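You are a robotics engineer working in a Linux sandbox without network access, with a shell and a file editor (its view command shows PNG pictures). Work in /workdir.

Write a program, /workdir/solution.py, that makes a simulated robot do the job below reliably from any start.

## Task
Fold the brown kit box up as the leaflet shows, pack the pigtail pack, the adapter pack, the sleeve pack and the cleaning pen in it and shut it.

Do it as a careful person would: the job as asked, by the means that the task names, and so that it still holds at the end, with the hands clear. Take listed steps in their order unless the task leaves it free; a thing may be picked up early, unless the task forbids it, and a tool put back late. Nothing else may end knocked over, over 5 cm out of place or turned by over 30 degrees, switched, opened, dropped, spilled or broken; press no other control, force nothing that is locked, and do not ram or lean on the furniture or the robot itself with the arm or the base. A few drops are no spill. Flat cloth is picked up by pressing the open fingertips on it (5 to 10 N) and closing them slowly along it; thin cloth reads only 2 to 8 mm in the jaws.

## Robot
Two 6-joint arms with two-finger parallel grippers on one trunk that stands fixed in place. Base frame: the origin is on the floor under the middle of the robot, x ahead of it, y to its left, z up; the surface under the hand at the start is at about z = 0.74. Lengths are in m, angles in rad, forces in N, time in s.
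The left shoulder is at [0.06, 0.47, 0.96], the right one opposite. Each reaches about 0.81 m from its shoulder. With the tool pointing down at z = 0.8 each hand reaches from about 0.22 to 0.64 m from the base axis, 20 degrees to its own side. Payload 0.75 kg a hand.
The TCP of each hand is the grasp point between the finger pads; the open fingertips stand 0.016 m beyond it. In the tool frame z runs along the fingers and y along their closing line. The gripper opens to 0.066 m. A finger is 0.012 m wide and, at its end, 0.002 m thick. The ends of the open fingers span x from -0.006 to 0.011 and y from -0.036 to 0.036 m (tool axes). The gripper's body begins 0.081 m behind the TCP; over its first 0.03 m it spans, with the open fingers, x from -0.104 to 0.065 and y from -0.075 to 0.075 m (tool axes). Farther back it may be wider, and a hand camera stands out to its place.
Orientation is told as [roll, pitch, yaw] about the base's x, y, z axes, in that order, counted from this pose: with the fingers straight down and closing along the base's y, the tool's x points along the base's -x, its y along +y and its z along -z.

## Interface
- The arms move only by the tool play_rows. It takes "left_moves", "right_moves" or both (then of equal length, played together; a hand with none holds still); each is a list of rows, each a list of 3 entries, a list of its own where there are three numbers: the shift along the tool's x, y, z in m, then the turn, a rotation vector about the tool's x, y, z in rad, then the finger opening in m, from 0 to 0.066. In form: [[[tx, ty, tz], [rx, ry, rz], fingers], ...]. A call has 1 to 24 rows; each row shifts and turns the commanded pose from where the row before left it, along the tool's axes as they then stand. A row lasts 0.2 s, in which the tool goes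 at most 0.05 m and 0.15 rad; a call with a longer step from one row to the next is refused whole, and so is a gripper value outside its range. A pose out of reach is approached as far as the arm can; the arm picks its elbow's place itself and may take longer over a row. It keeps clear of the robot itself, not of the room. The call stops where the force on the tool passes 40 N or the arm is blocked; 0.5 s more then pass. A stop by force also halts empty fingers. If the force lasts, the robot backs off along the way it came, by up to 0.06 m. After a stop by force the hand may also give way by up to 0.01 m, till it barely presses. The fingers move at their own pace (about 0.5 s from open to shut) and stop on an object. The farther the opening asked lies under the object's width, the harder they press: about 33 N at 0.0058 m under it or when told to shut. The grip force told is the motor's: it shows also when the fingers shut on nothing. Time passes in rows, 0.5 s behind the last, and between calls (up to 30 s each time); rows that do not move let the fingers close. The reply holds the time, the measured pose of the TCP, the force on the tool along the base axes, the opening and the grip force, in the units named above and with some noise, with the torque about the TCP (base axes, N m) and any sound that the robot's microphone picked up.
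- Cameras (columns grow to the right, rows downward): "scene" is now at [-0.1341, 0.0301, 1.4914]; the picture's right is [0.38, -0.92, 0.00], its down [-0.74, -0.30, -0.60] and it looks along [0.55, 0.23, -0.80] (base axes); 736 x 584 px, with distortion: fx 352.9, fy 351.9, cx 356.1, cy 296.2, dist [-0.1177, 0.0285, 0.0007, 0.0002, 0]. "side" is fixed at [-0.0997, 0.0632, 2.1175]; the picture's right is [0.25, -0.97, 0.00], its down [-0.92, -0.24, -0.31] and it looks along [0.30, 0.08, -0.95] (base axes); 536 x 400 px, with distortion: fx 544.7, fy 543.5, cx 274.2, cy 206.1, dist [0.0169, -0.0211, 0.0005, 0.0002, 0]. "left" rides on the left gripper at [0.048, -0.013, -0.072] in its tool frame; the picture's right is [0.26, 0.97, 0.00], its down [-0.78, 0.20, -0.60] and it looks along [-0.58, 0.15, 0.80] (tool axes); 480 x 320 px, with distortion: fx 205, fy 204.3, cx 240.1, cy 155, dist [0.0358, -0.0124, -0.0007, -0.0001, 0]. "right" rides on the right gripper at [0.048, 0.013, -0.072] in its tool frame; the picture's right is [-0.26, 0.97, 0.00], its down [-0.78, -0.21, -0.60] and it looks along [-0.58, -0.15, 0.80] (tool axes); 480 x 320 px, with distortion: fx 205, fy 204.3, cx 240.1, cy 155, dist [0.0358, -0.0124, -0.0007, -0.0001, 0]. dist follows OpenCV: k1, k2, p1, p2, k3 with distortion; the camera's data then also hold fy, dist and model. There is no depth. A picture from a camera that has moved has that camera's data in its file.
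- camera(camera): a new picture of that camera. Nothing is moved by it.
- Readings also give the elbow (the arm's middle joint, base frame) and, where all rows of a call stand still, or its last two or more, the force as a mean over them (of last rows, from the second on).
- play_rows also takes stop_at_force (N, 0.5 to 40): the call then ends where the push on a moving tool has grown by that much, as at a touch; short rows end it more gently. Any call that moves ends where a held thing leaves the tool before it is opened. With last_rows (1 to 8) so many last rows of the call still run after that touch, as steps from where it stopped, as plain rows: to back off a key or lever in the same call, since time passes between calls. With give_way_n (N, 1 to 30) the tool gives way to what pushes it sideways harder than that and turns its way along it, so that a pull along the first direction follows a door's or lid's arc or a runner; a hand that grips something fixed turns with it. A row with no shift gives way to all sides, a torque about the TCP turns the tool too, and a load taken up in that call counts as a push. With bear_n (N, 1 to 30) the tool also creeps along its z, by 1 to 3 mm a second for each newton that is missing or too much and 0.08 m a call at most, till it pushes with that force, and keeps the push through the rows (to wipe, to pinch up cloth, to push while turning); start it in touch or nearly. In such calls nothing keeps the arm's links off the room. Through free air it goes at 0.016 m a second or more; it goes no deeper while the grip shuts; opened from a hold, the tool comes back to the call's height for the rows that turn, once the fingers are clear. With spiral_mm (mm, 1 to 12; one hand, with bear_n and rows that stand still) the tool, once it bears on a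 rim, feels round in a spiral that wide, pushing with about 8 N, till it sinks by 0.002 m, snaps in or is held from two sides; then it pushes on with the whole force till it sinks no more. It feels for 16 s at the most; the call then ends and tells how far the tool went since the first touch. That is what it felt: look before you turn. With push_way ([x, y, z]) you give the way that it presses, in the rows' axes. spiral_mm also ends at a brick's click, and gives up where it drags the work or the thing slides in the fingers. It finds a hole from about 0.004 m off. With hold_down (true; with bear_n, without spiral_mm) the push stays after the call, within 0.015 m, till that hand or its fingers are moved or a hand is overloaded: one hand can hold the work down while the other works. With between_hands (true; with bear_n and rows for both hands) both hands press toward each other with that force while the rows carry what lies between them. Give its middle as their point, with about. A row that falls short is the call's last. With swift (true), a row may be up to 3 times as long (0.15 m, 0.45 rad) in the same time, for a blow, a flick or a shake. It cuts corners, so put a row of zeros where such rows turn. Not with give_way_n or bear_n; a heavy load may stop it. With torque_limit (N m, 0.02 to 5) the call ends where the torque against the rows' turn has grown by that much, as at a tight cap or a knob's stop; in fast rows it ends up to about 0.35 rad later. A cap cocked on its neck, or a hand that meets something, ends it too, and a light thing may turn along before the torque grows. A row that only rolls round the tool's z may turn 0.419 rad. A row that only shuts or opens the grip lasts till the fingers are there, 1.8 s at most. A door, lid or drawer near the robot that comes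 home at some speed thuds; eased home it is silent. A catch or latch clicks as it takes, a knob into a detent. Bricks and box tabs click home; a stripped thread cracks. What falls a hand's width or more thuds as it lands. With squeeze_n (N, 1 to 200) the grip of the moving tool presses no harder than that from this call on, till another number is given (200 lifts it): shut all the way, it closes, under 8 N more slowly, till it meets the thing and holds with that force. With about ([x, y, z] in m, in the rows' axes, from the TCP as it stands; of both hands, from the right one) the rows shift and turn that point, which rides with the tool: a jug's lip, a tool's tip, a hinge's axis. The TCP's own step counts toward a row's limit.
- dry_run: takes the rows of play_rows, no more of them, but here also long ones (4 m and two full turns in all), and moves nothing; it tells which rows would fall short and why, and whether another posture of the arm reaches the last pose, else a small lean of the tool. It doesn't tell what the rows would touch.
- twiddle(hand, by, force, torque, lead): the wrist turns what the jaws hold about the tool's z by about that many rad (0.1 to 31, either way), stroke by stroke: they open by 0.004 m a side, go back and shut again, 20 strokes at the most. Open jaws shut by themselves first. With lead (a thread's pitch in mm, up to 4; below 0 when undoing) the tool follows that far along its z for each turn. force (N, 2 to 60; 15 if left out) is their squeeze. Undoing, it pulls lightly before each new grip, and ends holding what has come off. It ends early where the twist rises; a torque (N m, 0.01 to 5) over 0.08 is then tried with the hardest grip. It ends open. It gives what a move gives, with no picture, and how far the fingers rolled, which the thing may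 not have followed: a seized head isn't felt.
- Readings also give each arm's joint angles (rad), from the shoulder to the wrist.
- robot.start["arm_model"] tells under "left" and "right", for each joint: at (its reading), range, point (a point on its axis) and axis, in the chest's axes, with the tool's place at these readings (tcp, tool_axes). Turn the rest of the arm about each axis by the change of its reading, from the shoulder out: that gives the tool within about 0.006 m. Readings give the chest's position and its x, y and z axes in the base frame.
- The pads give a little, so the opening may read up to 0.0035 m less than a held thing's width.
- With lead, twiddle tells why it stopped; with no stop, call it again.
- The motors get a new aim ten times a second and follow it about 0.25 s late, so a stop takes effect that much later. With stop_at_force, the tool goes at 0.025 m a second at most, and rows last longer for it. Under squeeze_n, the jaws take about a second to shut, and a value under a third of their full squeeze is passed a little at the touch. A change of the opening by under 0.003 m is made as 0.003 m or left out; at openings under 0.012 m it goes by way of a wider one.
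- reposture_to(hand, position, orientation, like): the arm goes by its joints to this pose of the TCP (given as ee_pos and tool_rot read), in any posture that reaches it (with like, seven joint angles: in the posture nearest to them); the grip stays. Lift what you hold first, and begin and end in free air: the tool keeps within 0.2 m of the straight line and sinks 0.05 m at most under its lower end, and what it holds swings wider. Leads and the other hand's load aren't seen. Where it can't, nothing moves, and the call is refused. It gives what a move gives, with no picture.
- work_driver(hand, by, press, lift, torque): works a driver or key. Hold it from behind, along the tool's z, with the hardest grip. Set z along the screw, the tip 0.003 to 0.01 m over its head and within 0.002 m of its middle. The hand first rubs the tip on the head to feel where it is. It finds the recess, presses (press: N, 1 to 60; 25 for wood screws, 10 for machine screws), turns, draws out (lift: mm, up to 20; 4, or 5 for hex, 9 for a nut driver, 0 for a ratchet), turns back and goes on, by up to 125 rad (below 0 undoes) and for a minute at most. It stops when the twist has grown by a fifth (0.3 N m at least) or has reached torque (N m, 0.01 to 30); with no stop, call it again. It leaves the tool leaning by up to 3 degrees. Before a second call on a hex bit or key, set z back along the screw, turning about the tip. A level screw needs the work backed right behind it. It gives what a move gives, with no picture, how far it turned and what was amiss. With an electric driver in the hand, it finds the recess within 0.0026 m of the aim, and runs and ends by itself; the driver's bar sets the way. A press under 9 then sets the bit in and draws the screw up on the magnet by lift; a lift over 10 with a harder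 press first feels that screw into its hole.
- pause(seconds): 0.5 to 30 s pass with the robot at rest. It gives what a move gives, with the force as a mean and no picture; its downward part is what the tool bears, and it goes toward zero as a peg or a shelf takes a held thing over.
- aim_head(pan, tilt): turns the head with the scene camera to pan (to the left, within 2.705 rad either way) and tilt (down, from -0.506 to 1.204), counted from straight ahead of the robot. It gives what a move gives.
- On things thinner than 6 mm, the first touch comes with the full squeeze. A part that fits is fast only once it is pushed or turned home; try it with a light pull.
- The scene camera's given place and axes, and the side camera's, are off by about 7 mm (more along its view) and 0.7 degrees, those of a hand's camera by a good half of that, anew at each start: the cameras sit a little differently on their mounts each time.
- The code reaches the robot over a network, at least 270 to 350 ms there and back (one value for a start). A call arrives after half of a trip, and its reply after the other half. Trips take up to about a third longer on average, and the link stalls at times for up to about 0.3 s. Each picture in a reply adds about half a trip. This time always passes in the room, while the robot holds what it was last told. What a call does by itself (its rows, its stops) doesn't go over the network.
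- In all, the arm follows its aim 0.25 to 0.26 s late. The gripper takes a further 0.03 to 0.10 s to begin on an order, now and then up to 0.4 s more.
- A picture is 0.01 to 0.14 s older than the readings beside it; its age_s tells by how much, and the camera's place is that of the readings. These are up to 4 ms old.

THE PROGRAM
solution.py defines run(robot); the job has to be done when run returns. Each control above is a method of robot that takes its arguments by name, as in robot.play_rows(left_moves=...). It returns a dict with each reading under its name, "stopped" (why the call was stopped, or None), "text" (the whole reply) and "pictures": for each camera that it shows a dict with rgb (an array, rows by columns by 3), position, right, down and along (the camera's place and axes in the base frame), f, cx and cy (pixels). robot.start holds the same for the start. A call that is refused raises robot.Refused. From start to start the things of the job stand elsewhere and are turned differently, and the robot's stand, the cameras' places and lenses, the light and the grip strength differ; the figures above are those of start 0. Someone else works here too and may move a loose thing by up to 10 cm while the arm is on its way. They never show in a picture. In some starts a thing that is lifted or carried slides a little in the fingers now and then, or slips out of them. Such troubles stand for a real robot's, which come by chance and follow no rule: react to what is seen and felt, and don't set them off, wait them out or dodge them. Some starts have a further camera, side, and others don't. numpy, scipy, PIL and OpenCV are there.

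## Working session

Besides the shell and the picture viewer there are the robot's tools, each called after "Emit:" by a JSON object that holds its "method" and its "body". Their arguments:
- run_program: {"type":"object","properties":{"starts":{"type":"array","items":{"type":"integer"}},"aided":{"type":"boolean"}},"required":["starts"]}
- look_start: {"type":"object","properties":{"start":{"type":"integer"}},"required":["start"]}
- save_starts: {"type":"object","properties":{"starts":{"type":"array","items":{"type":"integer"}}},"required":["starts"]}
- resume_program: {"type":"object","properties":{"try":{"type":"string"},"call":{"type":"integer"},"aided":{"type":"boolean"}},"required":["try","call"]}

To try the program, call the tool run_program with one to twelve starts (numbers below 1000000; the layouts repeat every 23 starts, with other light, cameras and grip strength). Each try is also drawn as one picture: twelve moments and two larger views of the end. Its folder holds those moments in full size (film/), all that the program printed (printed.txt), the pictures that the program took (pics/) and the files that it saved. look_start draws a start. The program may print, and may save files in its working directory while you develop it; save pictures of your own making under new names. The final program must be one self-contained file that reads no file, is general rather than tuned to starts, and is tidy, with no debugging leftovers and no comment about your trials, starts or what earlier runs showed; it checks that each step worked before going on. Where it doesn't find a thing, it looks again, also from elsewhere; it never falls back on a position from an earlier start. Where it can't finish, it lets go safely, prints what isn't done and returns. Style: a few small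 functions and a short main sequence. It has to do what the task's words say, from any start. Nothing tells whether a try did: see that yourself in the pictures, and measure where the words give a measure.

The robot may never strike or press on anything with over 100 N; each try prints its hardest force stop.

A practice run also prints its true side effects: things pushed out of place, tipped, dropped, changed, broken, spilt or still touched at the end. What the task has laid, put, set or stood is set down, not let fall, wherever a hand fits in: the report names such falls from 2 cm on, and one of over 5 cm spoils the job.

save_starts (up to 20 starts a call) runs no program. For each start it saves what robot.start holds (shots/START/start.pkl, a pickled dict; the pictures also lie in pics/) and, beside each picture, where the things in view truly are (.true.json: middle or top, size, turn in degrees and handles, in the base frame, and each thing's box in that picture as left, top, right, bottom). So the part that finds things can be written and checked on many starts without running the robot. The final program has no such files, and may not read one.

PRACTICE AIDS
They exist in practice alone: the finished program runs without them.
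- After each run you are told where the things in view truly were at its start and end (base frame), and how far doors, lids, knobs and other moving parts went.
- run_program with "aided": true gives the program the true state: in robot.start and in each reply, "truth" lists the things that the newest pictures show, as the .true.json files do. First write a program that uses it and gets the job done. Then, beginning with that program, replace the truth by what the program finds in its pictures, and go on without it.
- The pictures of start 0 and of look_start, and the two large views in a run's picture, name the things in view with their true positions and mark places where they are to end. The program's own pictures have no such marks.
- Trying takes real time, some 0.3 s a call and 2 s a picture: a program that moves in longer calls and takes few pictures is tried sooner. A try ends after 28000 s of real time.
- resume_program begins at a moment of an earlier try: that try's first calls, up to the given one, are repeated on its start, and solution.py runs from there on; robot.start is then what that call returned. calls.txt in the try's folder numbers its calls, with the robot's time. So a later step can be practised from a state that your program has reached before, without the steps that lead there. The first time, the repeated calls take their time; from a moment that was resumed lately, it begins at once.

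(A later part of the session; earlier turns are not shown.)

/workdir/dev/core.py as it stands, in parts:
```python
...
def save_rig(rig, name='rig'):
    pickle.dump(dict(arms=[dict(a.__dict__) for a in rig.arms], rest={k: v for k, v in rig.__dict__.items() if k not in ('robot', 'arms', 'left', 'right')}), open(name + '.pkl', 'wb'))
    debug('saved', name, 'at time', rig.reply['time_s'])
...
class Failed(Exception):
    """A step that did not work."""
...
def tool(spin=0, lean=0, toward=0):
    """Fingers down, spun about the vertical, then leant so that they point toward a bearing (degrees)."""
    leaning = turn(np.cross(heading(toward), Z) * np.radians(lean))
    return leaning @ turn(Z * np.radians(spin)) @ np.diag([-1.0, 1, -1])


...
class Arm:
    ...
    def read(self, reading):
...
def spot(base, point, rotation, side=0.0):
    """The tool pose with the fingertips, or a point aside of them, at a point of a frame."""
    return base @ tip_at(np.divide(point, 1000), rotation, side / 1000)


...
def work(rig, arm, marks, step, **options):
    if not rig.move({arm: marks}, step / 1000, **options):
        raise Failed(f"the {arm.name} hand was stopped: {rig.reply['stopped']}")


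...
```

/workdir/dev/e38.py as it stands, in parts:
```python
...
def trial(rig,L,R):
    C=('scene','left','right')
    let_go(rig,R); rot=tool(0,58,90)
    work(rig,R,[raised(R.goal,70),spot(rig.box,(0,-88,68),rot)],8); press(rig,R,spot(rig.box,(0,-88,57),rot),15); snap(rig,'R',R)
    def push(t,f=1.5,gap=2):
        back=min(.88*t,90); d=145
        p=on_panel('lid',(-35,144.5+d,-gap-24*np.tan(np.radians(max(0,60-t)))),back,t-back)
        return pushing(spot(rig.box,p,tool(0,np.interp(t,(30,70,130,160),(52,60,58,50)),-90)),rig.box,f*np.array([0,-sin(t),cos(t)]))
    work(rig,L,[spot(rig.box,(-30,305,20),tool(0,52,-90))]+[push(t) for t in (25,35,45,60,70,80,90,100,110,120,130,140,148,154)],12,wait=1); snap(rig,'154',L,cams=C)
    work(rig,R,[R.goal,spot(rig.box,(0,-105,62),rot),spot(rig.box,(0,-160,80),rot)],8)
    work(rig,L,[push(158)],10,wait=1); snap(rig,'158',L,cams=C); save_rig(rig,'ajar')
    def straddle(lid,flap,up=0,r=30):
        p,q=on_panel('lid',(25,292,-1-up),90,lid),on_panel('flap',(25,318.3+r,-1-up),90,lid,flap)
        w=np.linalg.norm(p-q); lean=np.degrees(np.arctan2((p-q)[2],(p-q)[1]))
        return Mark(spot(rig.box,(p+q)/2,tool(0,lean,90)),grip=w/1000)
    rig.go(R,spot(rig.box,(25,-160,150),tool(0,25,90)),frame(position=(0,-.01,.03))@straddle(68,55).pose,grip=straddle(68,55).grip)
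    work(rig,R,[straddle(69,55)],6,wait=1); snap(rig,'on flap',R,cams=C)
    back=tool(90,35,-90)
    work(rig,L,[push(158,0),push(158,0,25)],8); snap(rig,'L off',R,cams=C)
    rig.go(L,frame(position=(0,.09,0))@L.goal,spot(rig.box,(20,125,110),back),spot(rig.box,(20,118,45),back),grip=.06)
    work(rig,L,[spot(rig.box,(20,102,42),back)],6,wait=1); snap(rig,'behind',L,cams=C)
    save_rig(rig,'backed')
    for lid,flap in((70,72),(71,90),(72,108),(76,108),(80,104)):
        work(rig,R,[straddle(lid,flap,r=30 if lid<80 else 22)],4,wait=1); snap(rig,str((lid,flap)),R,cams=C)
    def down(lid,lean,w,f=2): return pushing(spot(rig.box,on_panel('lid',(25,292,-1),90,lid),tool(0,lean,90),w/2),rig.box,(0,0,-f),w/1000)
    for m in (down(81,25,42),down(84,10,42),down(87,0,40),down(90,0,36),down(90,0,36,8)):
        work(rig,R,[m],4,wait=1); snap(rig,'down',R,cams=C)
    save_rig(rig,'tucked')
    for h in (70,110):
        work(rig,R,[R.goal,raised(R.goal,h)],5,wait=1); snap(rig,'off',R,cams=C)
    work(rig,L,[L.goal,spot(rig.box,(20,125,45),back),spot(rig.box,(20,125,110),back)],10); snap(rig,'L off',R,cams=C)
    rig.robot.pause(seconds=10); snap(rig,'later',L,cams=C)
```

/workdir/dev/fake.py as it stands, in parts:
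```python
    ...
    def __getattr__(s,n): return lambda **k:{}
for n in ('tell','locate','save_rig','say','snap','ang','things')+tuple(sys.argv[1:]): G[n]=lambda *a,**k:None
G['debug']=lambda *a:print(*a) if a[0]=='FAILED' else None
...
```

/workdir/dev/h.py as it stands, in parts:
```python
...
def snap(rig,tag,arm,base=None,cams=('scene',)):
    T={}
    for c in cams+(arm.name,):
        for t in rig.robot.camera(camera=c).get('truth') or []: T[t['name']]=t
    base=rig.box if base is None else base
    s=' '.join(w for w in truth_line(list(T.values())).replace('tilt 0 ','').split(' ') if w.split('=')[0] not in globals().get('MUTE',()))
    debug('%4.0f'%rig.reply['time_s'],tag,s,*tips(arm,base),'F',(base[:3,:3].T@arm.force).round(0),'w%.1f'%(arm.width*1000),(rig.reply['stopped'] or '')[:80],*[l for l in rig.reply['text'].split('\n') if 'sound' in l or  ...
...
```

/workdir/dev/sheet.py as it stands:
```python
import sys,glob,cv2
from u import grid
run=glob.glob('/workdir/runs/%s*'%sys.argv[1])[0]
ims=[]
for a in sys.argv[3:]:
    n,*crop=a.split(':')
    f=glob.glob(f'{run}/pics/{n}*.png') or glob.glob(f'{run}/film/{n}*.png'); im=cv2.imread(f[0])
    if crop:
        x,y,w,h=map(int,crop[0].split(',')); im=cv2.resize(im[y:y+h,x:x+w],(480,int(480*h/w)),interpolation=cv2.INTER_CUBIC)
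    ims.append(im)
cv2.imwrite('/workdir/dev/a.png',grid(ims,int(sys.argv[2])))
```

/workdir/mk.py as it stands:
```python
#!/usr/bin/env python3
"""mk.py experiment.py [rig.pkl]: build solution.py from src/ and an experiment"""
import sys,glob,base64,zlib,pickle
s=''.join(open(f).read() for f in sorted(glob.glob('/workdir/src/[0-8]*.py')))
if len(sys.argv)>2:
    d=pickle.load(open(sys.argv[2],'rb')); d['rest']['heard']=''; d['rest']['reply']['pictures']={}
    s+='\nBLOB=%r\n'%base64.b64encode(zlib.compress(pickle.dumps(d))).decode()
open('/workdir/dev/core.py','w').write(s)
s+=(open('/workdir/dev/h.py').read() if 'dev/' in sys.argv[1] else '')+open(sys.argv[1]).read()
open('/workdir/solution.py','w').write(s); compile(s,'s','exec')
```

View /workdir/dev/a.png

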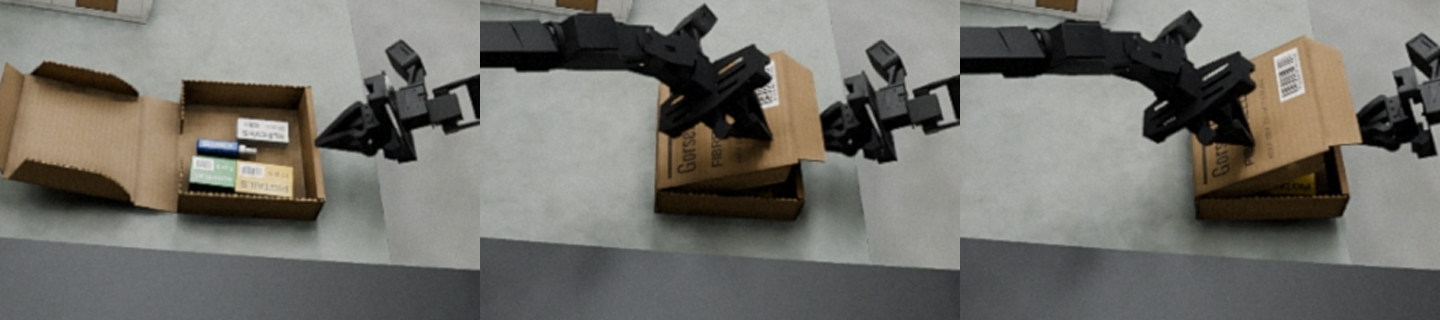

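```bash
cd /workdir && python3 dev/sheet.py 078 3 622 628 634; python3 - <<'E'
import json
for n in ('626_scene','632_scene','634_right'):
    d=json.load(open('/workdir/runs/078_start7/pics/%s.json'%n)); print(n,list(d.keys()))
E
ls runs/078_start7/ runs/078_start7/film
```

```text
626_scene ['position', 'right', 'down', 'along', 'f', 'cx', 'cy', 'fy', 'dist', 'model', 'age_s']
632_scene ['position', 'right', 'down', 'along', 'f', 'cx', 'cy', 'fy', 'dist', 'model', 'age_s']
634_right ['position', 'right', 'down', 'along', 'f', 'cx', 'cy', 'fy', 'dist', 'model', 'age_s']
runs/078_start7/:
ajar.pkl
backed.pkl
calls.txt
film
film.png
moves.pkl
pics
printed.txt
solution.py
tucked.pkl

runs/078_start7/film:
00_936s.png
01_962s.png
02_975s.png
03_987s.png
04_994s.png
05_1001s.png
06_1005s.png
07_1013s.png
08_1020s.png
09_1027s.png
10_1036s.png
11_1051s.png
```

View /workdir/dev/a.png

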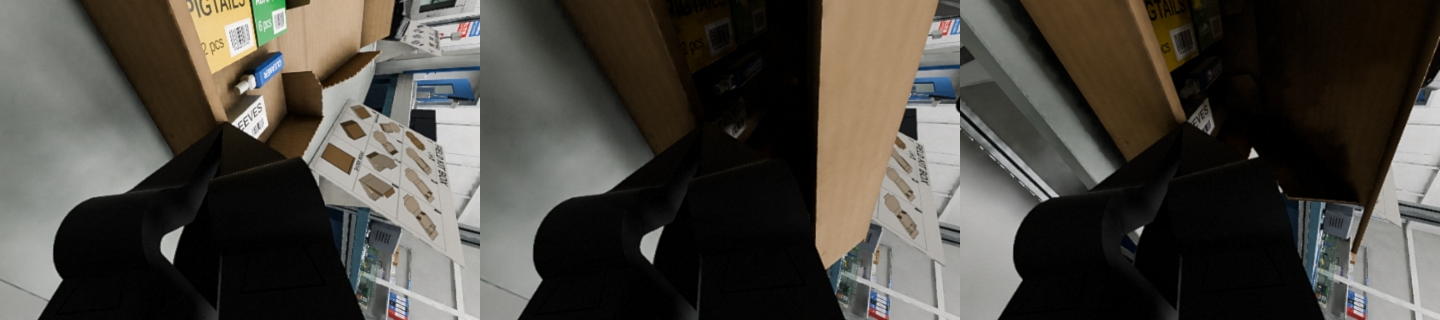

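```bash
cd /workdir && python3 - <<'E'
s=open('dev/e38.py').read()
s=s.replace("rot=tool(0,58,90)","rot=tool(0,44,90)").replace("spot(rig.box,(0,-88,57),rot),15)","spot(rig.box,(0,-89,58),rot),9)").replace("(0,-88,68)","(0,-89,68)")
s=s.replace("140,148,154)],12,wait=1); snap(rig,'154',L,cams=C)","140,147)],12,wait=1); snap(rig,'147',L,cams=C)")
s=s.replace("work(rig,R,[R.goal,spot(rig.box,(0,-105,62),rot),spot(rig.box,(0,-160,80),rot)],8)","work(rig,R,[R.goal,spot(rig.box,(0,-91,70),rot)],4,wait=1); snap(rig,'R up',R); work(rig,R,[spot(rig.box,(0,-110,76),rot),spot(rig.box,(0,-160,90),rot)],8)")
s=s.replace("[push(158)]","[push(153),push(158)]").replace("save_rig(rig,'ajar')","save_rig(rig,'ajar'); stay(rig)")
s=s.replace("save_rig(rig,'backed')","save_rig(rig,'backed'); stay(rig)").replace("snap(rig,str((lid,flap)),R,cams=C)","snap(rig,str((lid,flap)),R,cams=C); stay(rig)")
open('dev/e38.py','w').write(s)
open('dev/h.py','a').write('''
def stay(rig):
    for t in rig.robot.camera(camera='scene').get('truth') or []:
        if t['name']=='brown kit box' and np.linalg.norm(rig.box[:2,3]-t['centre'][:2])>.025: raise Failed('moved')
''')
E
sed -i "s/'ang','things')/'ang','things','stay')/" dev/fake.py; ./mk.py dev/e38.py dev/raised7.pkl; dev/fake.py
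```

```text
GAP 0.017 ['right'] work:875<trial:1242
GAP 0.017 ['left'] work:875<trial:1244
ok, about 60 s
```

Emit:
{"method": "resume_program", "body": {"try": "075_start7", "call": 544, "aided": true}}

```text
start 7: the program ran to its end; ended at 1055 s after 115 calls; force stops 0; side effects: none; picture: runs/079_start7/film.png
truly, at the start (base frame, m): brown kit box middle [0.398, 0.134, 0.741], turned 4.0 degrees; pigtail pack middle [0.546, -0.128, 0.75], turned 83.0 degrees; brown kit box inside top [0.398, 0.136, 0.743], turned 4.0 degrees; adapter pack middle [0.391, -0.226, 0.751], turned 18.0 degrees; sleeve pack middle [0.463, -0.126, 0.749], turned 102.0 degrees; cleaning pen middle [0.318, -0.105, 0.749], turned -67.0 degrees; brown kit box left side middle [0.28, 0.125, 0.741], turned to 0.0 degrees (shut 90.0, open 0.0); brown kit box inner wall middle [0.411, -0.043, 0.741], turned to -0.0 degrees (shut 90.0, open 0.0); brown kit box left back ear middle [0.271, 0.242, 0.741], turned to 0.0 degrees (shut 90.0, open 0.0); brown kit box back wall middle [0.389, 0.252, 0.741], turned to -0.0 degrees (shut 90.0, open 0.0); brown kit box left front ear middle [0.289, 0.008, 0.741], turned to -0.0 degrees (shut 90.0, open 0.0); brown kit box wall top middle [0.409, -0.013, 0.741], turned to -0.0 degrees (shut 90.0, open 0.0); brown kit box front wall middle [0.407, 0.016, 0.741], turned to -0.0 degrees (shut 90.0, open 0.0); brown kit box right side middle [0.515, 0.143, 0.741], turned to 0.0 degrees (shut 90.0, open 0.0); brown kit box right back ear middle [0.506, 0.261, 0.741], turned to 0.0 degrees (shut 90.0, open 0.0); brown kit box left lid wing middle [0.272, 0.36, 0.741], turned to 0.0 degrees (shut 90.0, open 0.0)
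truly, at the end (base frame, m): brown kit box middle [0.371, -0.118, 0.741], turned -1.0 degrees; pigtail pack middle [0.325, -0.142, 0.753], turned 85.0 degrees; brown kit box inside top [0.371, -0.117, 0.743], turned -1.0 degrees; adapter pack middle [0.332, -0.074, 0.754], turned 85.0 degrees; sleeve pack middle [0.407, -0.145, 0.752], turned 87.0 degrees; cleaning pen middle [0.377, -0.094, 0.752], turned -93.0 degrees; brown kit box wall top middle [0.369, -0.207, 0.794], turned to 93.5 degrees (shut 90.0, open 0.0); brown kit box lid flap middle [0.37, -0.198, 0.772], turned to 87.2 degrees (shut 90.0, open 0.0); brown kit box lid middle [0.371, -0.111, 0.794], turned to 92.5 degrees (shut 90.0, open 0.0); brown kit box inner wall middle [0.37, -0.203, 0.768], turned to 85.7 degrees (shut 90.0, open 0.0); brown kit box front wall middle [0.369, -0.21, 0.768], turned to 89.5 degrees (shut 90.0, open 0.0); brown kit box back wall middle [0.372, -0.026, 0.768], turned to 87.7 degrees (shut 90.0, open 0.0); brown kit box right back ear middle [0.434, -0.031, 0.768], turned to 89.5 degrees (shut 90.0, open 0.0); brown kit box right lid wing middle [0.455, -0.116, 0.774], turned to 98.1 degrees (shut 90.0, open 0.0); brown kit box left back ear middle [0.309, -0.029, 0.768], turned to 89.5 degrees (shut 90.0, open 0.0); brown kit box right side middle [0.462, -0.119, 0.768], turned to 89.6 degrees (shut 90.0, open 0.0)
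truly, parts that move: brown kit box left side turns from 90 (shut) to 0 (open) degrees: 0 at the start, 0 to 89.7 on the way, 89.6 at the end; brown kit box inner wall turns from 90 (shut) to 0 (open) degrees: -0 at the start, -0 to 85.7 on the way, 85.7 at the end; brown kit box left back ear turns from 90 (shut) to 0 (open) degrees: 0 at the start, 0 to 91.9 on the way, 89.5 at the end; brown kit box back wall turns from 90 (shut) to 0 (open) degrees: -0 at the start, -0 to 90.5 on the way, 87.7 at the end; brown kit box left front ear turns from 90 (shut) to 0 (open) degrees: -0 at the start, -0 to 89.7 on the way, 89.6 at the end; brown kit box wall top turns from 90 (shut) to 0 (open) degrees: -0 at the start, -0 to 93.6 on the way, 93.5 at the end; brown kit box front wall turns from 90 (shut) to 0 (open) degrees: -0 at the start, -0 to 90.1 on the way, 89.5 at the end; brown kit box right side turns from 90 (shut) to 0 (open) degrees: 0 at the start, 0 to 89.7 on the way, 89.6 at the end
.0 | Fl=53 Lid=57 [  2.3 -87.4  70.9] [  2.3 -87.4  70.9] F [ 4.  3. -6.] w0.0 
 970 158 box [0.368, -0.112, 0.741] yaw 1.0 | Lid=67 Fl=53 [-37.6 -44.3 109.7] [-37.6 -44.3 109.7] F [-4. 10.  4.] w0.0 
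saved ajar at time 970.0
 976 on flap box [0.368, -0.112, 0.741] yaw 1.0 | Fl=55 Lid=68 [ 25.7 -95.1 101.8] [ 25.7 -43.1 109.5] F [ 0. -0.  3.] w52.5 
 980 L off box [0.368, -0.112, 0.741] yaw 1.0 | Fl=55 Lid=68 [ 25.3 -95.2 100.9] [ 25.3 -43.2 108.6] F [ 0. -0.  4.] w52.5 
 988 behind box [0.368, -0.114, 0.741] yaw 0.0 | Fl=58 BW=90 Lid=68 [ 51.5 100.8  41.2] [ -8.3 100.3  41.2] F [-6.  8.  2.] w59.8 
saved backed at time 987.8
 992 (70, 72) box [0.369, -0.114, 0.741] yaw 0.0 | Fl=69 BW=90 Lid=70 [ 26.5 -92.   91.3] [ 26.7 -46.  106.8] F [ 6.  3. -2.] w48.6 
 996 (71, 90) box [0.371, -0.115, 0.741] yaw 0.0 | Fl=85 BW=90 Lid=70 [ 29.  -85.   86.2] [ 29.1 -47.  107.7] F [ 0. -1.  3.] w43.7 
1000 (72, 108) box [0.371, -0.115, 0.741] yaw 0.0 | Fl=99 BW=89 Lid=74 [ 28.5 -78.8  76.7] [ 28.9 -49.2 102.1] F [ 0. -3.  4.] w39.0 
1004 (76, 108) box [0.371, -0.115, 0.741] yaw 0.0 | Fl=99 BW=89 Lid=78 [ 28.5 -80.1  65.1] [ 28.7 -52.2  92.4] F [ 1. -2.  4.] w39.0 
1008 (80, 104) box [0.371, -0.115, 0.741] yaw 0.0 | Fl=96 BW=88 Lid=80 [ 28.5 -81.2  62.4] [ 28.8 -54.   82.5] F [-0. -3. -4.] w33.8 
1013 down box [0.371, -0.118, 0.741] yaw -1.0 | Fl=92 BW=87 Lid=83 [ 24.9 -89.1  61.8] [ 24.9 -50.3  80. ] F [-0. -0. -5.] w42.9 
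1016 down box [0.371, -0.118, 0.741] yaw -1.0 | BW=87 Fl=91 Lid=86 [ 26.  -94.4  63.6] [ 25.9 -51.8  71. ] F [-5. -3.  2.] w43.2 
1020 down box [0.371, -0.118, 0.741] yaw -1.0 | BW=87 Fl=90 Lid=89 [ 24.8 -93.8  62.9] [ 24.9 -53.8  63. ] F [-6. -5.  2.] w40.0 
1023 down box [0.371, -0.118, 0.741] yaw -1.0 | BW=88 Fl=87 Lid=92 [ 25.4 -90.9  55. ] [ 25.5 -54.   54.9] F [-5. -4.  2.] w36.9 
1026 down box [0.371, -0.118, 0.741] yaw -1.0 | BW=88 Fl=87 Lid=92 [ 25.9 -89.9  54.7] [ 26.  -53.   54.6] F [ 4.  3. 11.] w36.9 
saved tucked at time 1026.3
1031 off box [0.371, -0.118, 0.741] yaw -1.0 | BW=88 Fl=87 Lid=92 [ 26.2 -89.   70.7] [ 26.3 -51.8  70.7] F [-0.  0. -5.] w37.2 
1035 off box [0.371, -0.118, 0.741] yaw -1.0 | BW=88 Fl=87 Lid=92 [ 25.5 -89.5 108.9] [ 25.4 -52.3 109. ] F [ 1.  1. -4.] w37.2 
1040 L off box [0.371, -0.118, 0.741] yaw -1.0 | Fl=87 BW=88 Lid=92 [ 25.9 -89.  112. ] [ 25.8 -51.8 112.1] F [-1. -1. -3.] w37.2 
1040 later box [0.371, -0.118, 0.741] yaw -1.0 | Fl=87 Lid=92 BW=88 [ 48.2 122.  110.5] [-11.6 122.1 110.3] F [ 1. -1. -6.] w59.8
```

```bash
cd /workdir; ls; ls src dev | head -120; wc -l src/*.py; cat mk.py
```

```text
dev
mk.py
pics
runs
shots
solution.py
src
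start0
dev:
a.png
ajar7.pkl
b.png
core.py
cp.sh
creased7.pkl
e1.py
e10.py
e11.py
e12.py
e13.py
e14.py
e15.py
e16.py
e17.py
e18.py
e19.py
e2.py
e20.py
e21.py
e22.py
e23.py
e24.py
e25.py
e26.py
e27.py
e28.py
e29.py
e3.py
e30.py
e31.py
e32.py
e33.py
e34.py
e35.py
e36.py
e37.py
e38.py
e4.py
e5.py
e6.py
e7.py
e8.py
e9.py
ears7.pkl
fake.py
fits7.pkl
geo.py
h.py
held7.pkl
it.py
k.py
lay.json
lay.py
layouts.png
left7.pkl
lf.py
lib0.py
lidheld7.pkl
m.py
moves.py
mv.py
near7.pkl
ov.py
ov0.png
ov1.png
packed7.pkl
pinned7.pkl
raised7.pkl
reach.py
rig7.pkl
right7.pkl
rolled7.pkl
sheet.py
sides7.pkl
t.py
tail.sh
tray7.pkl
u.py
v.py
wings7.pkl
x.py
y.py

src:
05_debug.py
10_geom.py
20_arm.py
30_view.py
40_blank.py
45_box.py
50_survey.py
55_items.py
58_room.py
60_fold.py
65_front.py
70_pack.py
   46 src/05_debug.py
   78 src/10_geom.py
  201 src/20_arm.py
   47 src/30_view.py
  165 src/40_blank.py
   99 src/45_box.py
   48 src/50_survey.py
  117 src/55_items.py
   30 src/58_room.py
  176 src/60_fold.py
   78 src/65_front.py
  102 src/70_pack.py
 1187 total
#!/usr/bin/env python3
"""mk.py experiment.py [rig.pkl]: build solution.py from src/ and an experiment"""
import sys,glob,base64,zlib,pickle
s=''.join(open(f).read() for f in sorted(glob.glob('/workdir/src/[0-8]*.py')))
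if len(sys.argv)>2:
    d=pickle.load(open(sys.argv[2],'rb')); d['rest']['heard']=''; d['rest']['reply']['pictures']={}
    s+='\nBLOB=%r\n'%base64.b64encode(zlib.compress(pickle.dumps(d))).decode()
open('/workdir/dev/core.py','w').write(s)
s+=(open('/workdir/dev/h.py').read() if 'dev/' in sys.argv[1] else '')+open(sys.argv[1]).read()
open('/workdir/solution.py','w').write(s); compile(s,'s','exec')
```

```bash
cd /workdir; cat src/0*.py src/10_geom.py src/20_arm.py
```

```text
import pickle, os, time
import numpy as np
np.set_printoptions(suppress=True, linewidth=220, precision=4)
def debug(*a): print(*a, flush=True)
def plain(o):
    if isinstance(o, (list, tuple)): return [plain(i) for i in o]
    if isinstance(o, dict): return {k: plain(v) for k, v in o.items()}
    if type(o).__name__ == 'View': return dict(view=1, rgb=o.rgb, pose=o.pose, arm=o.arm.name if o.arm else None, q=o.q, f=o.focus[0], fy=o.focus[1], cx=o.centre[0], cy=o.centre[1], dist=o.dist)
    if type(o).__name__ == 'Arm': return dict(o.__dict__)
    return o
def keep(name, o): pickle.dump(plain(o), open(name + '.pkl', 'wb'))
SHORT = {'left side':'Ls','right side':'Rs','left front ear':'LFe','right front ear':'RFe','left back ear':'LBe','right back ear':'RBe','front wall':'FW','wall top':'WT','inner wall':'IW','back wall':'BW','lid':'Lid','left lid wing':'Lw','right lid wing':'Rw','lid flap':'Fl'}
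def truth_line(truth):
    out = []
    for t in truth or []:
        n = t['name'].replace('brown kit box', '').strip()
        if n == '': out.insert(0, 'box %s yaw %s tilt %s |' % (t['centre'], t['yaw'], t['tilt']))
        elif n in SHORT and abs(t['now']) > 0.6: out.append('%s=%.0f' % (SHORT[n], t['now']))
    return ' '.join(out)
def tell(rig, tag='', arm=None, cam='scene'):
    s = ''
    if cam:
        r = rig.robot.camera(camera=cam); s = truth_line(r.get('truth'))
    if arm:
        inv = np.linalg.inv(rig.box)
        s += '  tip %s goal %s F %s w %.1f' % ((place(inv @ arm.pose, (0, 0, TIP)) * 1000).round(1), (place(inv @ arm.goal, (0, 0, TIP)) * 1000).round(1), (inv[:3, :3] @ arm.force).round(0), arm.width * 1000)
    snd = [l for l in rig.reply['text'].split('\n') if 'sound' in l or 'heard' in l or 'reach' in l]
    debug('%5.0f' % rig.reply['time_s'], tag, s, (rig.reply['stopped'] or '')[:90], *snd)
def save_rig(rig, name='rig'):
    pickle.dump(dict(arms=[dict(a.__dict__) for a in rig.arms], rest={k: v for k, v in rig.__dict__.items() if k not in ('robot', 'arms', 'left', 'right')}), open(name + '.pkl', 'wb'))
    debug('saved', name, 'at time', rig.reply['time_s'])
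def load_rig(robot, blob):
    import base64, zlib
    d = pickle.loads(zlib.decompress(base64.b64decode(blob)))
    rig = Rig.__new__(Rig); rig.robot = robot; rig.folds = {}; rig.__dict__.update(d['rest'])
    rig.arms = [Arm.__new__(Arm) for _ in range(2)]
    for a, s in zip(rig.arms, d['arms']): a.__dict__.update(s)
    rig.left, rig.right = rig.arms
    for a in rig.arms:
        for k,n in (('bend',6),('trim',6),('push',3),('pushing',3)): a.__dict__.setdefault(k,np.zeros(n))
    return rig
def log(rig, rows, options):
    with open('moves.pkl', 'ab') as f:
        pickle.dump(dict(box=rig.box, t=rig.reply['time_s'], stopped=rig.reply['stopped'], text=rig.reply['text'], options=options, n={k: len(v) for k, v in rows.items()}, arms={a.name: dict(q=a.q, aim=a.aim, slack=a.slack, push=a.push, command=a.command, force=a.force, pose=a.pose) for a in rig.arms}), f)
def extra(rig):
    debug('   ', [l for l in rig.reply['text'].split('\n') if not any(l.startswith(p) for p in ('time_s', 'left_', 'right_', 'chest', 'head', 'left joints', 'right joints'))])
from functools import partial
from itertools import product
from typing import NamedTuple

import cv2
import numpy as np
from scipy.ndimage import map_coordinates
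from scipy.optimize import least_squares
from scipy.spatial.transform import Rotation

TABLE = 0.74
CARD = 0.003
OPEN = 0.066
TIP = 0.017  # from the TCP to the fingertips
X, Y, Z = np.eye(3)


class Failed(Exception):
    """A step that did not work."""


# ---------------------------------------------------------------- geometry

def turn(vector):
    return cv2.Rodrigues(np.asarray(vector, float))[0]


def turn_of(rotation):
    return Rotation.from_matrix(rotation).as_rotvec()


def frame(rotation=np.eye(3), position=(0, 0, 0)):
    pose = np.eye(4)
    pose[:3, :3], pose[:3, 3] = rotation, position
    return pose


def nudge(six):
    """The pose of a rotation vector and a shift."""
    return frame(turn(six[:3]), six[3:])


def between(a, b):
    """Rotation vector and shift from pose a to pose b, in the axes of a."""
    step = np.linalg.solve(a, b)
    return np.r_[turn_of(step[:3, :3]), step[:3, 3]]


def hinge(axis, point, angle):
    rotation = turn(np.asarray(axis) * angle)
    return frame(rotation, point - rotation @ point)


def on_table(x, y, yaw):
    return frame(turn(Z * yaw), (x, y, TABLE))


def place(pose, points):
    return np.asarray(points) @ pose[:3, :3].T + pose[:3, 3]


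def unit(v):
    return v / (np.linalg.norm(v, axis=-1, keepdims=True) + 1e-12)


def heading(degrees):
    return np.array([np.cos(np.radians(degrees)), np.sin(np.radians(degrees)), 0])


def tool(spin=0, lean=0, toward=0):
    """Fingers down, spun about the vertical, then leant so that they point toward a bearing (degrees)."""
    leaning = turn(np.cross(heading(toward), Z) * np.radians(lean))
    return leaning @ turn(Z * np.radians(spin)) @ np.diag([-1.0, 1, -1])


def tip_at(point, rotation, side=0.0):
    """The tool pose that puts the fingertips (or a point aside of them along tool y) at a point."""
    return frame(rotation, np.asarray(point) - rotation @ (0, side, TIP))


# ---------------------------------------------------------------- arms

JOINTS = [0, 1, 3, 4, 5, 6]
SLACK = np.array([2.9, 11.3, 7.3, 2.5, 3.5, 2]) * 1e-3  # how far each joint trails its command
STIFFNESS = np.array([43, 265, 227, 78, 37, 10.4])  # N m per rad


class Mark(NamedTuple):
    """A true tool pose, the force that the fingertips are to put on things there, and the opening."""
    pose: np.ndarray
    push: np.ndarray = np.zeros(3)
    grip: float = None

    def toward(self, other, part):
        step = between(self.pose, other.pose)
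        grip = None if other.grip is None else self.grip + (other.grip - self.grip) * part
        return Mark(self.pose @ nudge(step * part), self.push + (other.push - self.push) * part, grip)


class Arm:
    """One arm's kinematics, with the errors of its readings and what it was last told."""

    def __init__(self, name, reading):
        model = reading["arm_model"][name]
        chest = np.array(reading["chest position"])
        self.name = name
        self.axes = unit(np.array(model["axis"])[JOINTS])
        self.points = np.array(model["point"])[JOINTS] + chest
        self.rest = np.array(model["at"])[JOINTS]
        self.limits = np.array(model["range"])[JOINTS]
        self.home = frame(turn(turn_of(np.transpose(model["tool_axes"]))), model["tcp"] + chest)
        self.offset = np.zeros(6)
        self.grip = OPEN
        self.read(reading)
        self.mount = np.linalg.solve(self.read_pose, camera_pose(reading["pictures"][name]))
        self.restart()

    def chain(self, q):
        """The tool's pose, the joints' axes and a point on each."""
        pose, axes, points = np.eye(4), [], []
        for axis, point, angle in zip(self.axes, self.points, q - self.rest):
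            axes.append(pose[:3, :3] @ axis)
            points.append(place(pose, point))
            pose = pose @ hinge(axis, point, angle)
        return pose @ self.home, np.array(axes), np.array(points)

    def solve(self, pose, q):
        """The joint angles near q for a tool pose, or None."""
        for _ in range(40):
            now, axes, points = self.chain(q)
            miss = np.r_[turn_of(pose[:3, :3] @ now[:3, :3].T), pose[:3, 3] - now[:3, 3]]
            if np.abs(miss).max() < 2e-5:
                return q
            jac = np.c_[axes, np.cross(axes, now[:3, 3] - points)].T
            step = np.linalg.solve(jac.T @ jac + 1e-6 * np.eye(6), jac.T @ miss)
            q = q + step * min(1, 0.4 / np.abs(step).max())
        return None

    def read(self, reading):
        rotation = Rotation.from_euler("xyz", reading[self.name + "_tool_rot"]).as_matrix()
        self.read_pose = frame(rotation @ tool(), reading[self.name + "_ee_pos"])
        self.q = np.array(reading[self.name + "_joint angles"])[JOINTS]
        finer = self.solve(self.read_pose, self.q)
        if finer is not None and np.abs(finer - self.q).max() < 0.02:
            self.q = finer
        self.force = np.array(reading[self.name + "_force"])
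        self.width = reading[self.name + "_grip_width"]

    def restart(self):
        """The commanded pose is the measured one: at the start and after a stop."""
        self.command, self.aim = self.chain(self.q)[0], self.q
        self.slack, self.bend = np.zeros((2, 6))
        self.push = np.zeros(3)

    @property
    def pose(self):
        """Where the tool truly is."""
        return self.chain(self.q + self.offset)[0]

    @property
    def goal(self):
        """Where the tool is meant to be."""
        return self.chain(self.aim + self.offset)[0]

    def within_limits(self, q):
        return q is not None and np.all(np.abs(q - self.offset - self.limits.mean(1)) < np.ptp(self.limits, axis=1) / 2 - 0.04)

    def posture(self, pose):
        """The true joint angles for a tool pose with the wrist unflipped, or None."""
        for spin in (0, 2, -2):
            q = self.solve(pose, np.r_[self.rest[:3], 0, 1.2, spin])
            if q is not None:
                q[5] = (q[5] + np.pi) % (2 * np.pi) - np.pi
                if self.within_limits(q) and q[4] > 0:
                    return q
        return None

    def plan(self, marks, step):
        """Joint readings, pushes and openings, row by row, on straight lines through marks."""
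        last, q, path = Mark(self.goal, self.push, self.grip), self.aim + self.offset, []
        for mark in marks:
            mark = mark if isinstance(mark, Mark) else Mark(mark)
            mark = mark._replace(grip=last.grip if mark.grip is None else mark.grip)
            turning, shift = np.linalg.norm(between(last.pose, mark.pose).reshape(2, 3), axis=1)
            if turning > 1.5 and self.posture(mark.pose) is not None:
                path += [(joints, mark.push, mark.grip) for joints in self.swing(q, self.posture(mark.pose))]
                last, q = mark, path[-1][0] + self.offset
                continue
            count = 1 + int(max(shift / step, turning / min(0.12, 16 * step), np.linalg.norm(mark.push - last.push) / 3.1))
            for part in np.arange(1, count + 1) / count:
                now = last.toward(mark, part)
                q = self.solve(now.pose, q)
                if not self.within_limits(q):
                    raise Failed(f"the {self.name} hand does not reach {mark.pose[:3, 3].round(3)}")
                path.append((q - self.offset, now.push, now.grip))
            last = mark
        return path or [(self.aim, self.push, self.grip)]

    def swing(self, q, end):
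        """Rows for a wide turn in free air: it goes by the joints, so that the wrist turns the right way round, and arches a little."""
        def arched(part):
            joints = q + part * (end - q)
            pose = self.chain(joints)[0]
            pose[2, 3] = max(pose[2, 3], np.interp(part, (0, 1), heights) + 0.025 * np.sin(np.pi * part))
            higher = self.solve(pose, joints)
            return higher if self.within_limits(higher) else joints

        heights = [self.chain(joints)[0][2, 3] for joints in (q, end)]
        poses = [self.chain(arched(part))[0] for part in np.linspace(0, 1, 9)]
        steps = np.array([between(a, b) for a, b in zip(poses, poses[1:])])
        count = 1 + int(8 * np.linalg.norm(steps.reshape(-1, 2, 3) / [[0.13], [0.038]], axis=2).max())
        return [arched(part) - self.offset for part in np.arange(1, count + 1) / count]

    def row(self, q, push, grip):
        """The row that takes the joints to q, led by their slack, by the shoulder's sag and by what a push bends them."""
        pose, axes, points = self.chain(q)
        levers = np.cross(axes, place(pose, Z * TIP) - points)
        bend = levers @ push / STIFFNESS
        self.slack = np.clip(self.slack + (q + bend - self.aim - self.bend) / 0.003, -1, 1)
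        self.bend, self.push, self.grip = bend, push, grip
        lead = self.slack * SLACK
        reach = np.linalg.norm(place(pose, Z * -0.1)[:2] - points[1, :2])
        lead[1] += (reach - 0.37) * (0.03 * self.slack[1] - 0.047) - 0.003
        command = self.chain(q + bend + lead)[0]
        step = between(self.command, command)
        step *= min(1, 0.049 / (np.linalg.norm(step[3:]) + 1e-9), 0.149 / (np.linalg.norm(step[:3]) + 1e-9))
        self.command, self.aim = self.command @ nudge(step), q
        return [step[3:].tolist(), step[:3].tolist(), float(self.grip)]


class Rig:
    """The robot: its two arms, its cameras and what is known of the box."""

    def __init__(self, robot):
        self.robot = robot
        self.left, self.right = self.arms = [Arm(name, robot.start) for name in ("left", "right")]
        self.head_error = np.eye(4)
        self.box, self.folds = None, {}
        self.heard = ""

    def note(self, reply):
        self.reply = reply
        self.heard += reply["text"]
        for arm in self.arms:
            arm.read(reply)
        return reply

    def move(self, paths, step=0.035, wait=0, **options):
        """Take each arm through its poses. Tells whether the way was gone without a stop."""
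        plans = {arm: arm.plan(marks, step) for arm, marks in paths.items()}
        count = max(map(len, plans.values())) + wait
        for first in range(0, count, 24):
            rows = {arm.name + "_moves": [arm.row(*plan[min(k, len(plan) - 1)]) for k in range(first, min(first + 24, count))]
                    for arm, plan in plans.items()}
            reply = self.note(self.robot.play_rows(**rows, **options))
            log(self, rows, options)
            if reply["stopped"] or "out of reach" in reply["text"]:
                holding = {arm: [Mark(arm.goal, arm.push)] for arm in self.arms if arm not in plans and arm.push.any()}
                for arm in self.arms if reply["stopped"] else plans:
                    arm.restart()
                if holding and reply["stopped"]:
                    self.move(holding, 0.004)
                    self.reply = reply
                return False
        return True

    def go(self, arm, *poses, grip=None, step=0.035, wait=0):
        """Move one arm through free air."""
        arm.grip = arm.grip if grip is None else grip
        if not self.move({arm: poses}, step, wait):
            raise Failed(f"the {arm.name} hand was stopped on its way: {self.reply['stopped']}")

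    def look(self, arm=None):
        """A picture from a hand, or from the head."""
        name = arm.name if arm else "scene"
        picture = self.robot.camera(camera=name)["pictures"][name]
        if arm:
            return View(picture, arm.pose @ arm.mount, arm)
        return View(picture, camera_pose(picture) @ self.head_error)
```

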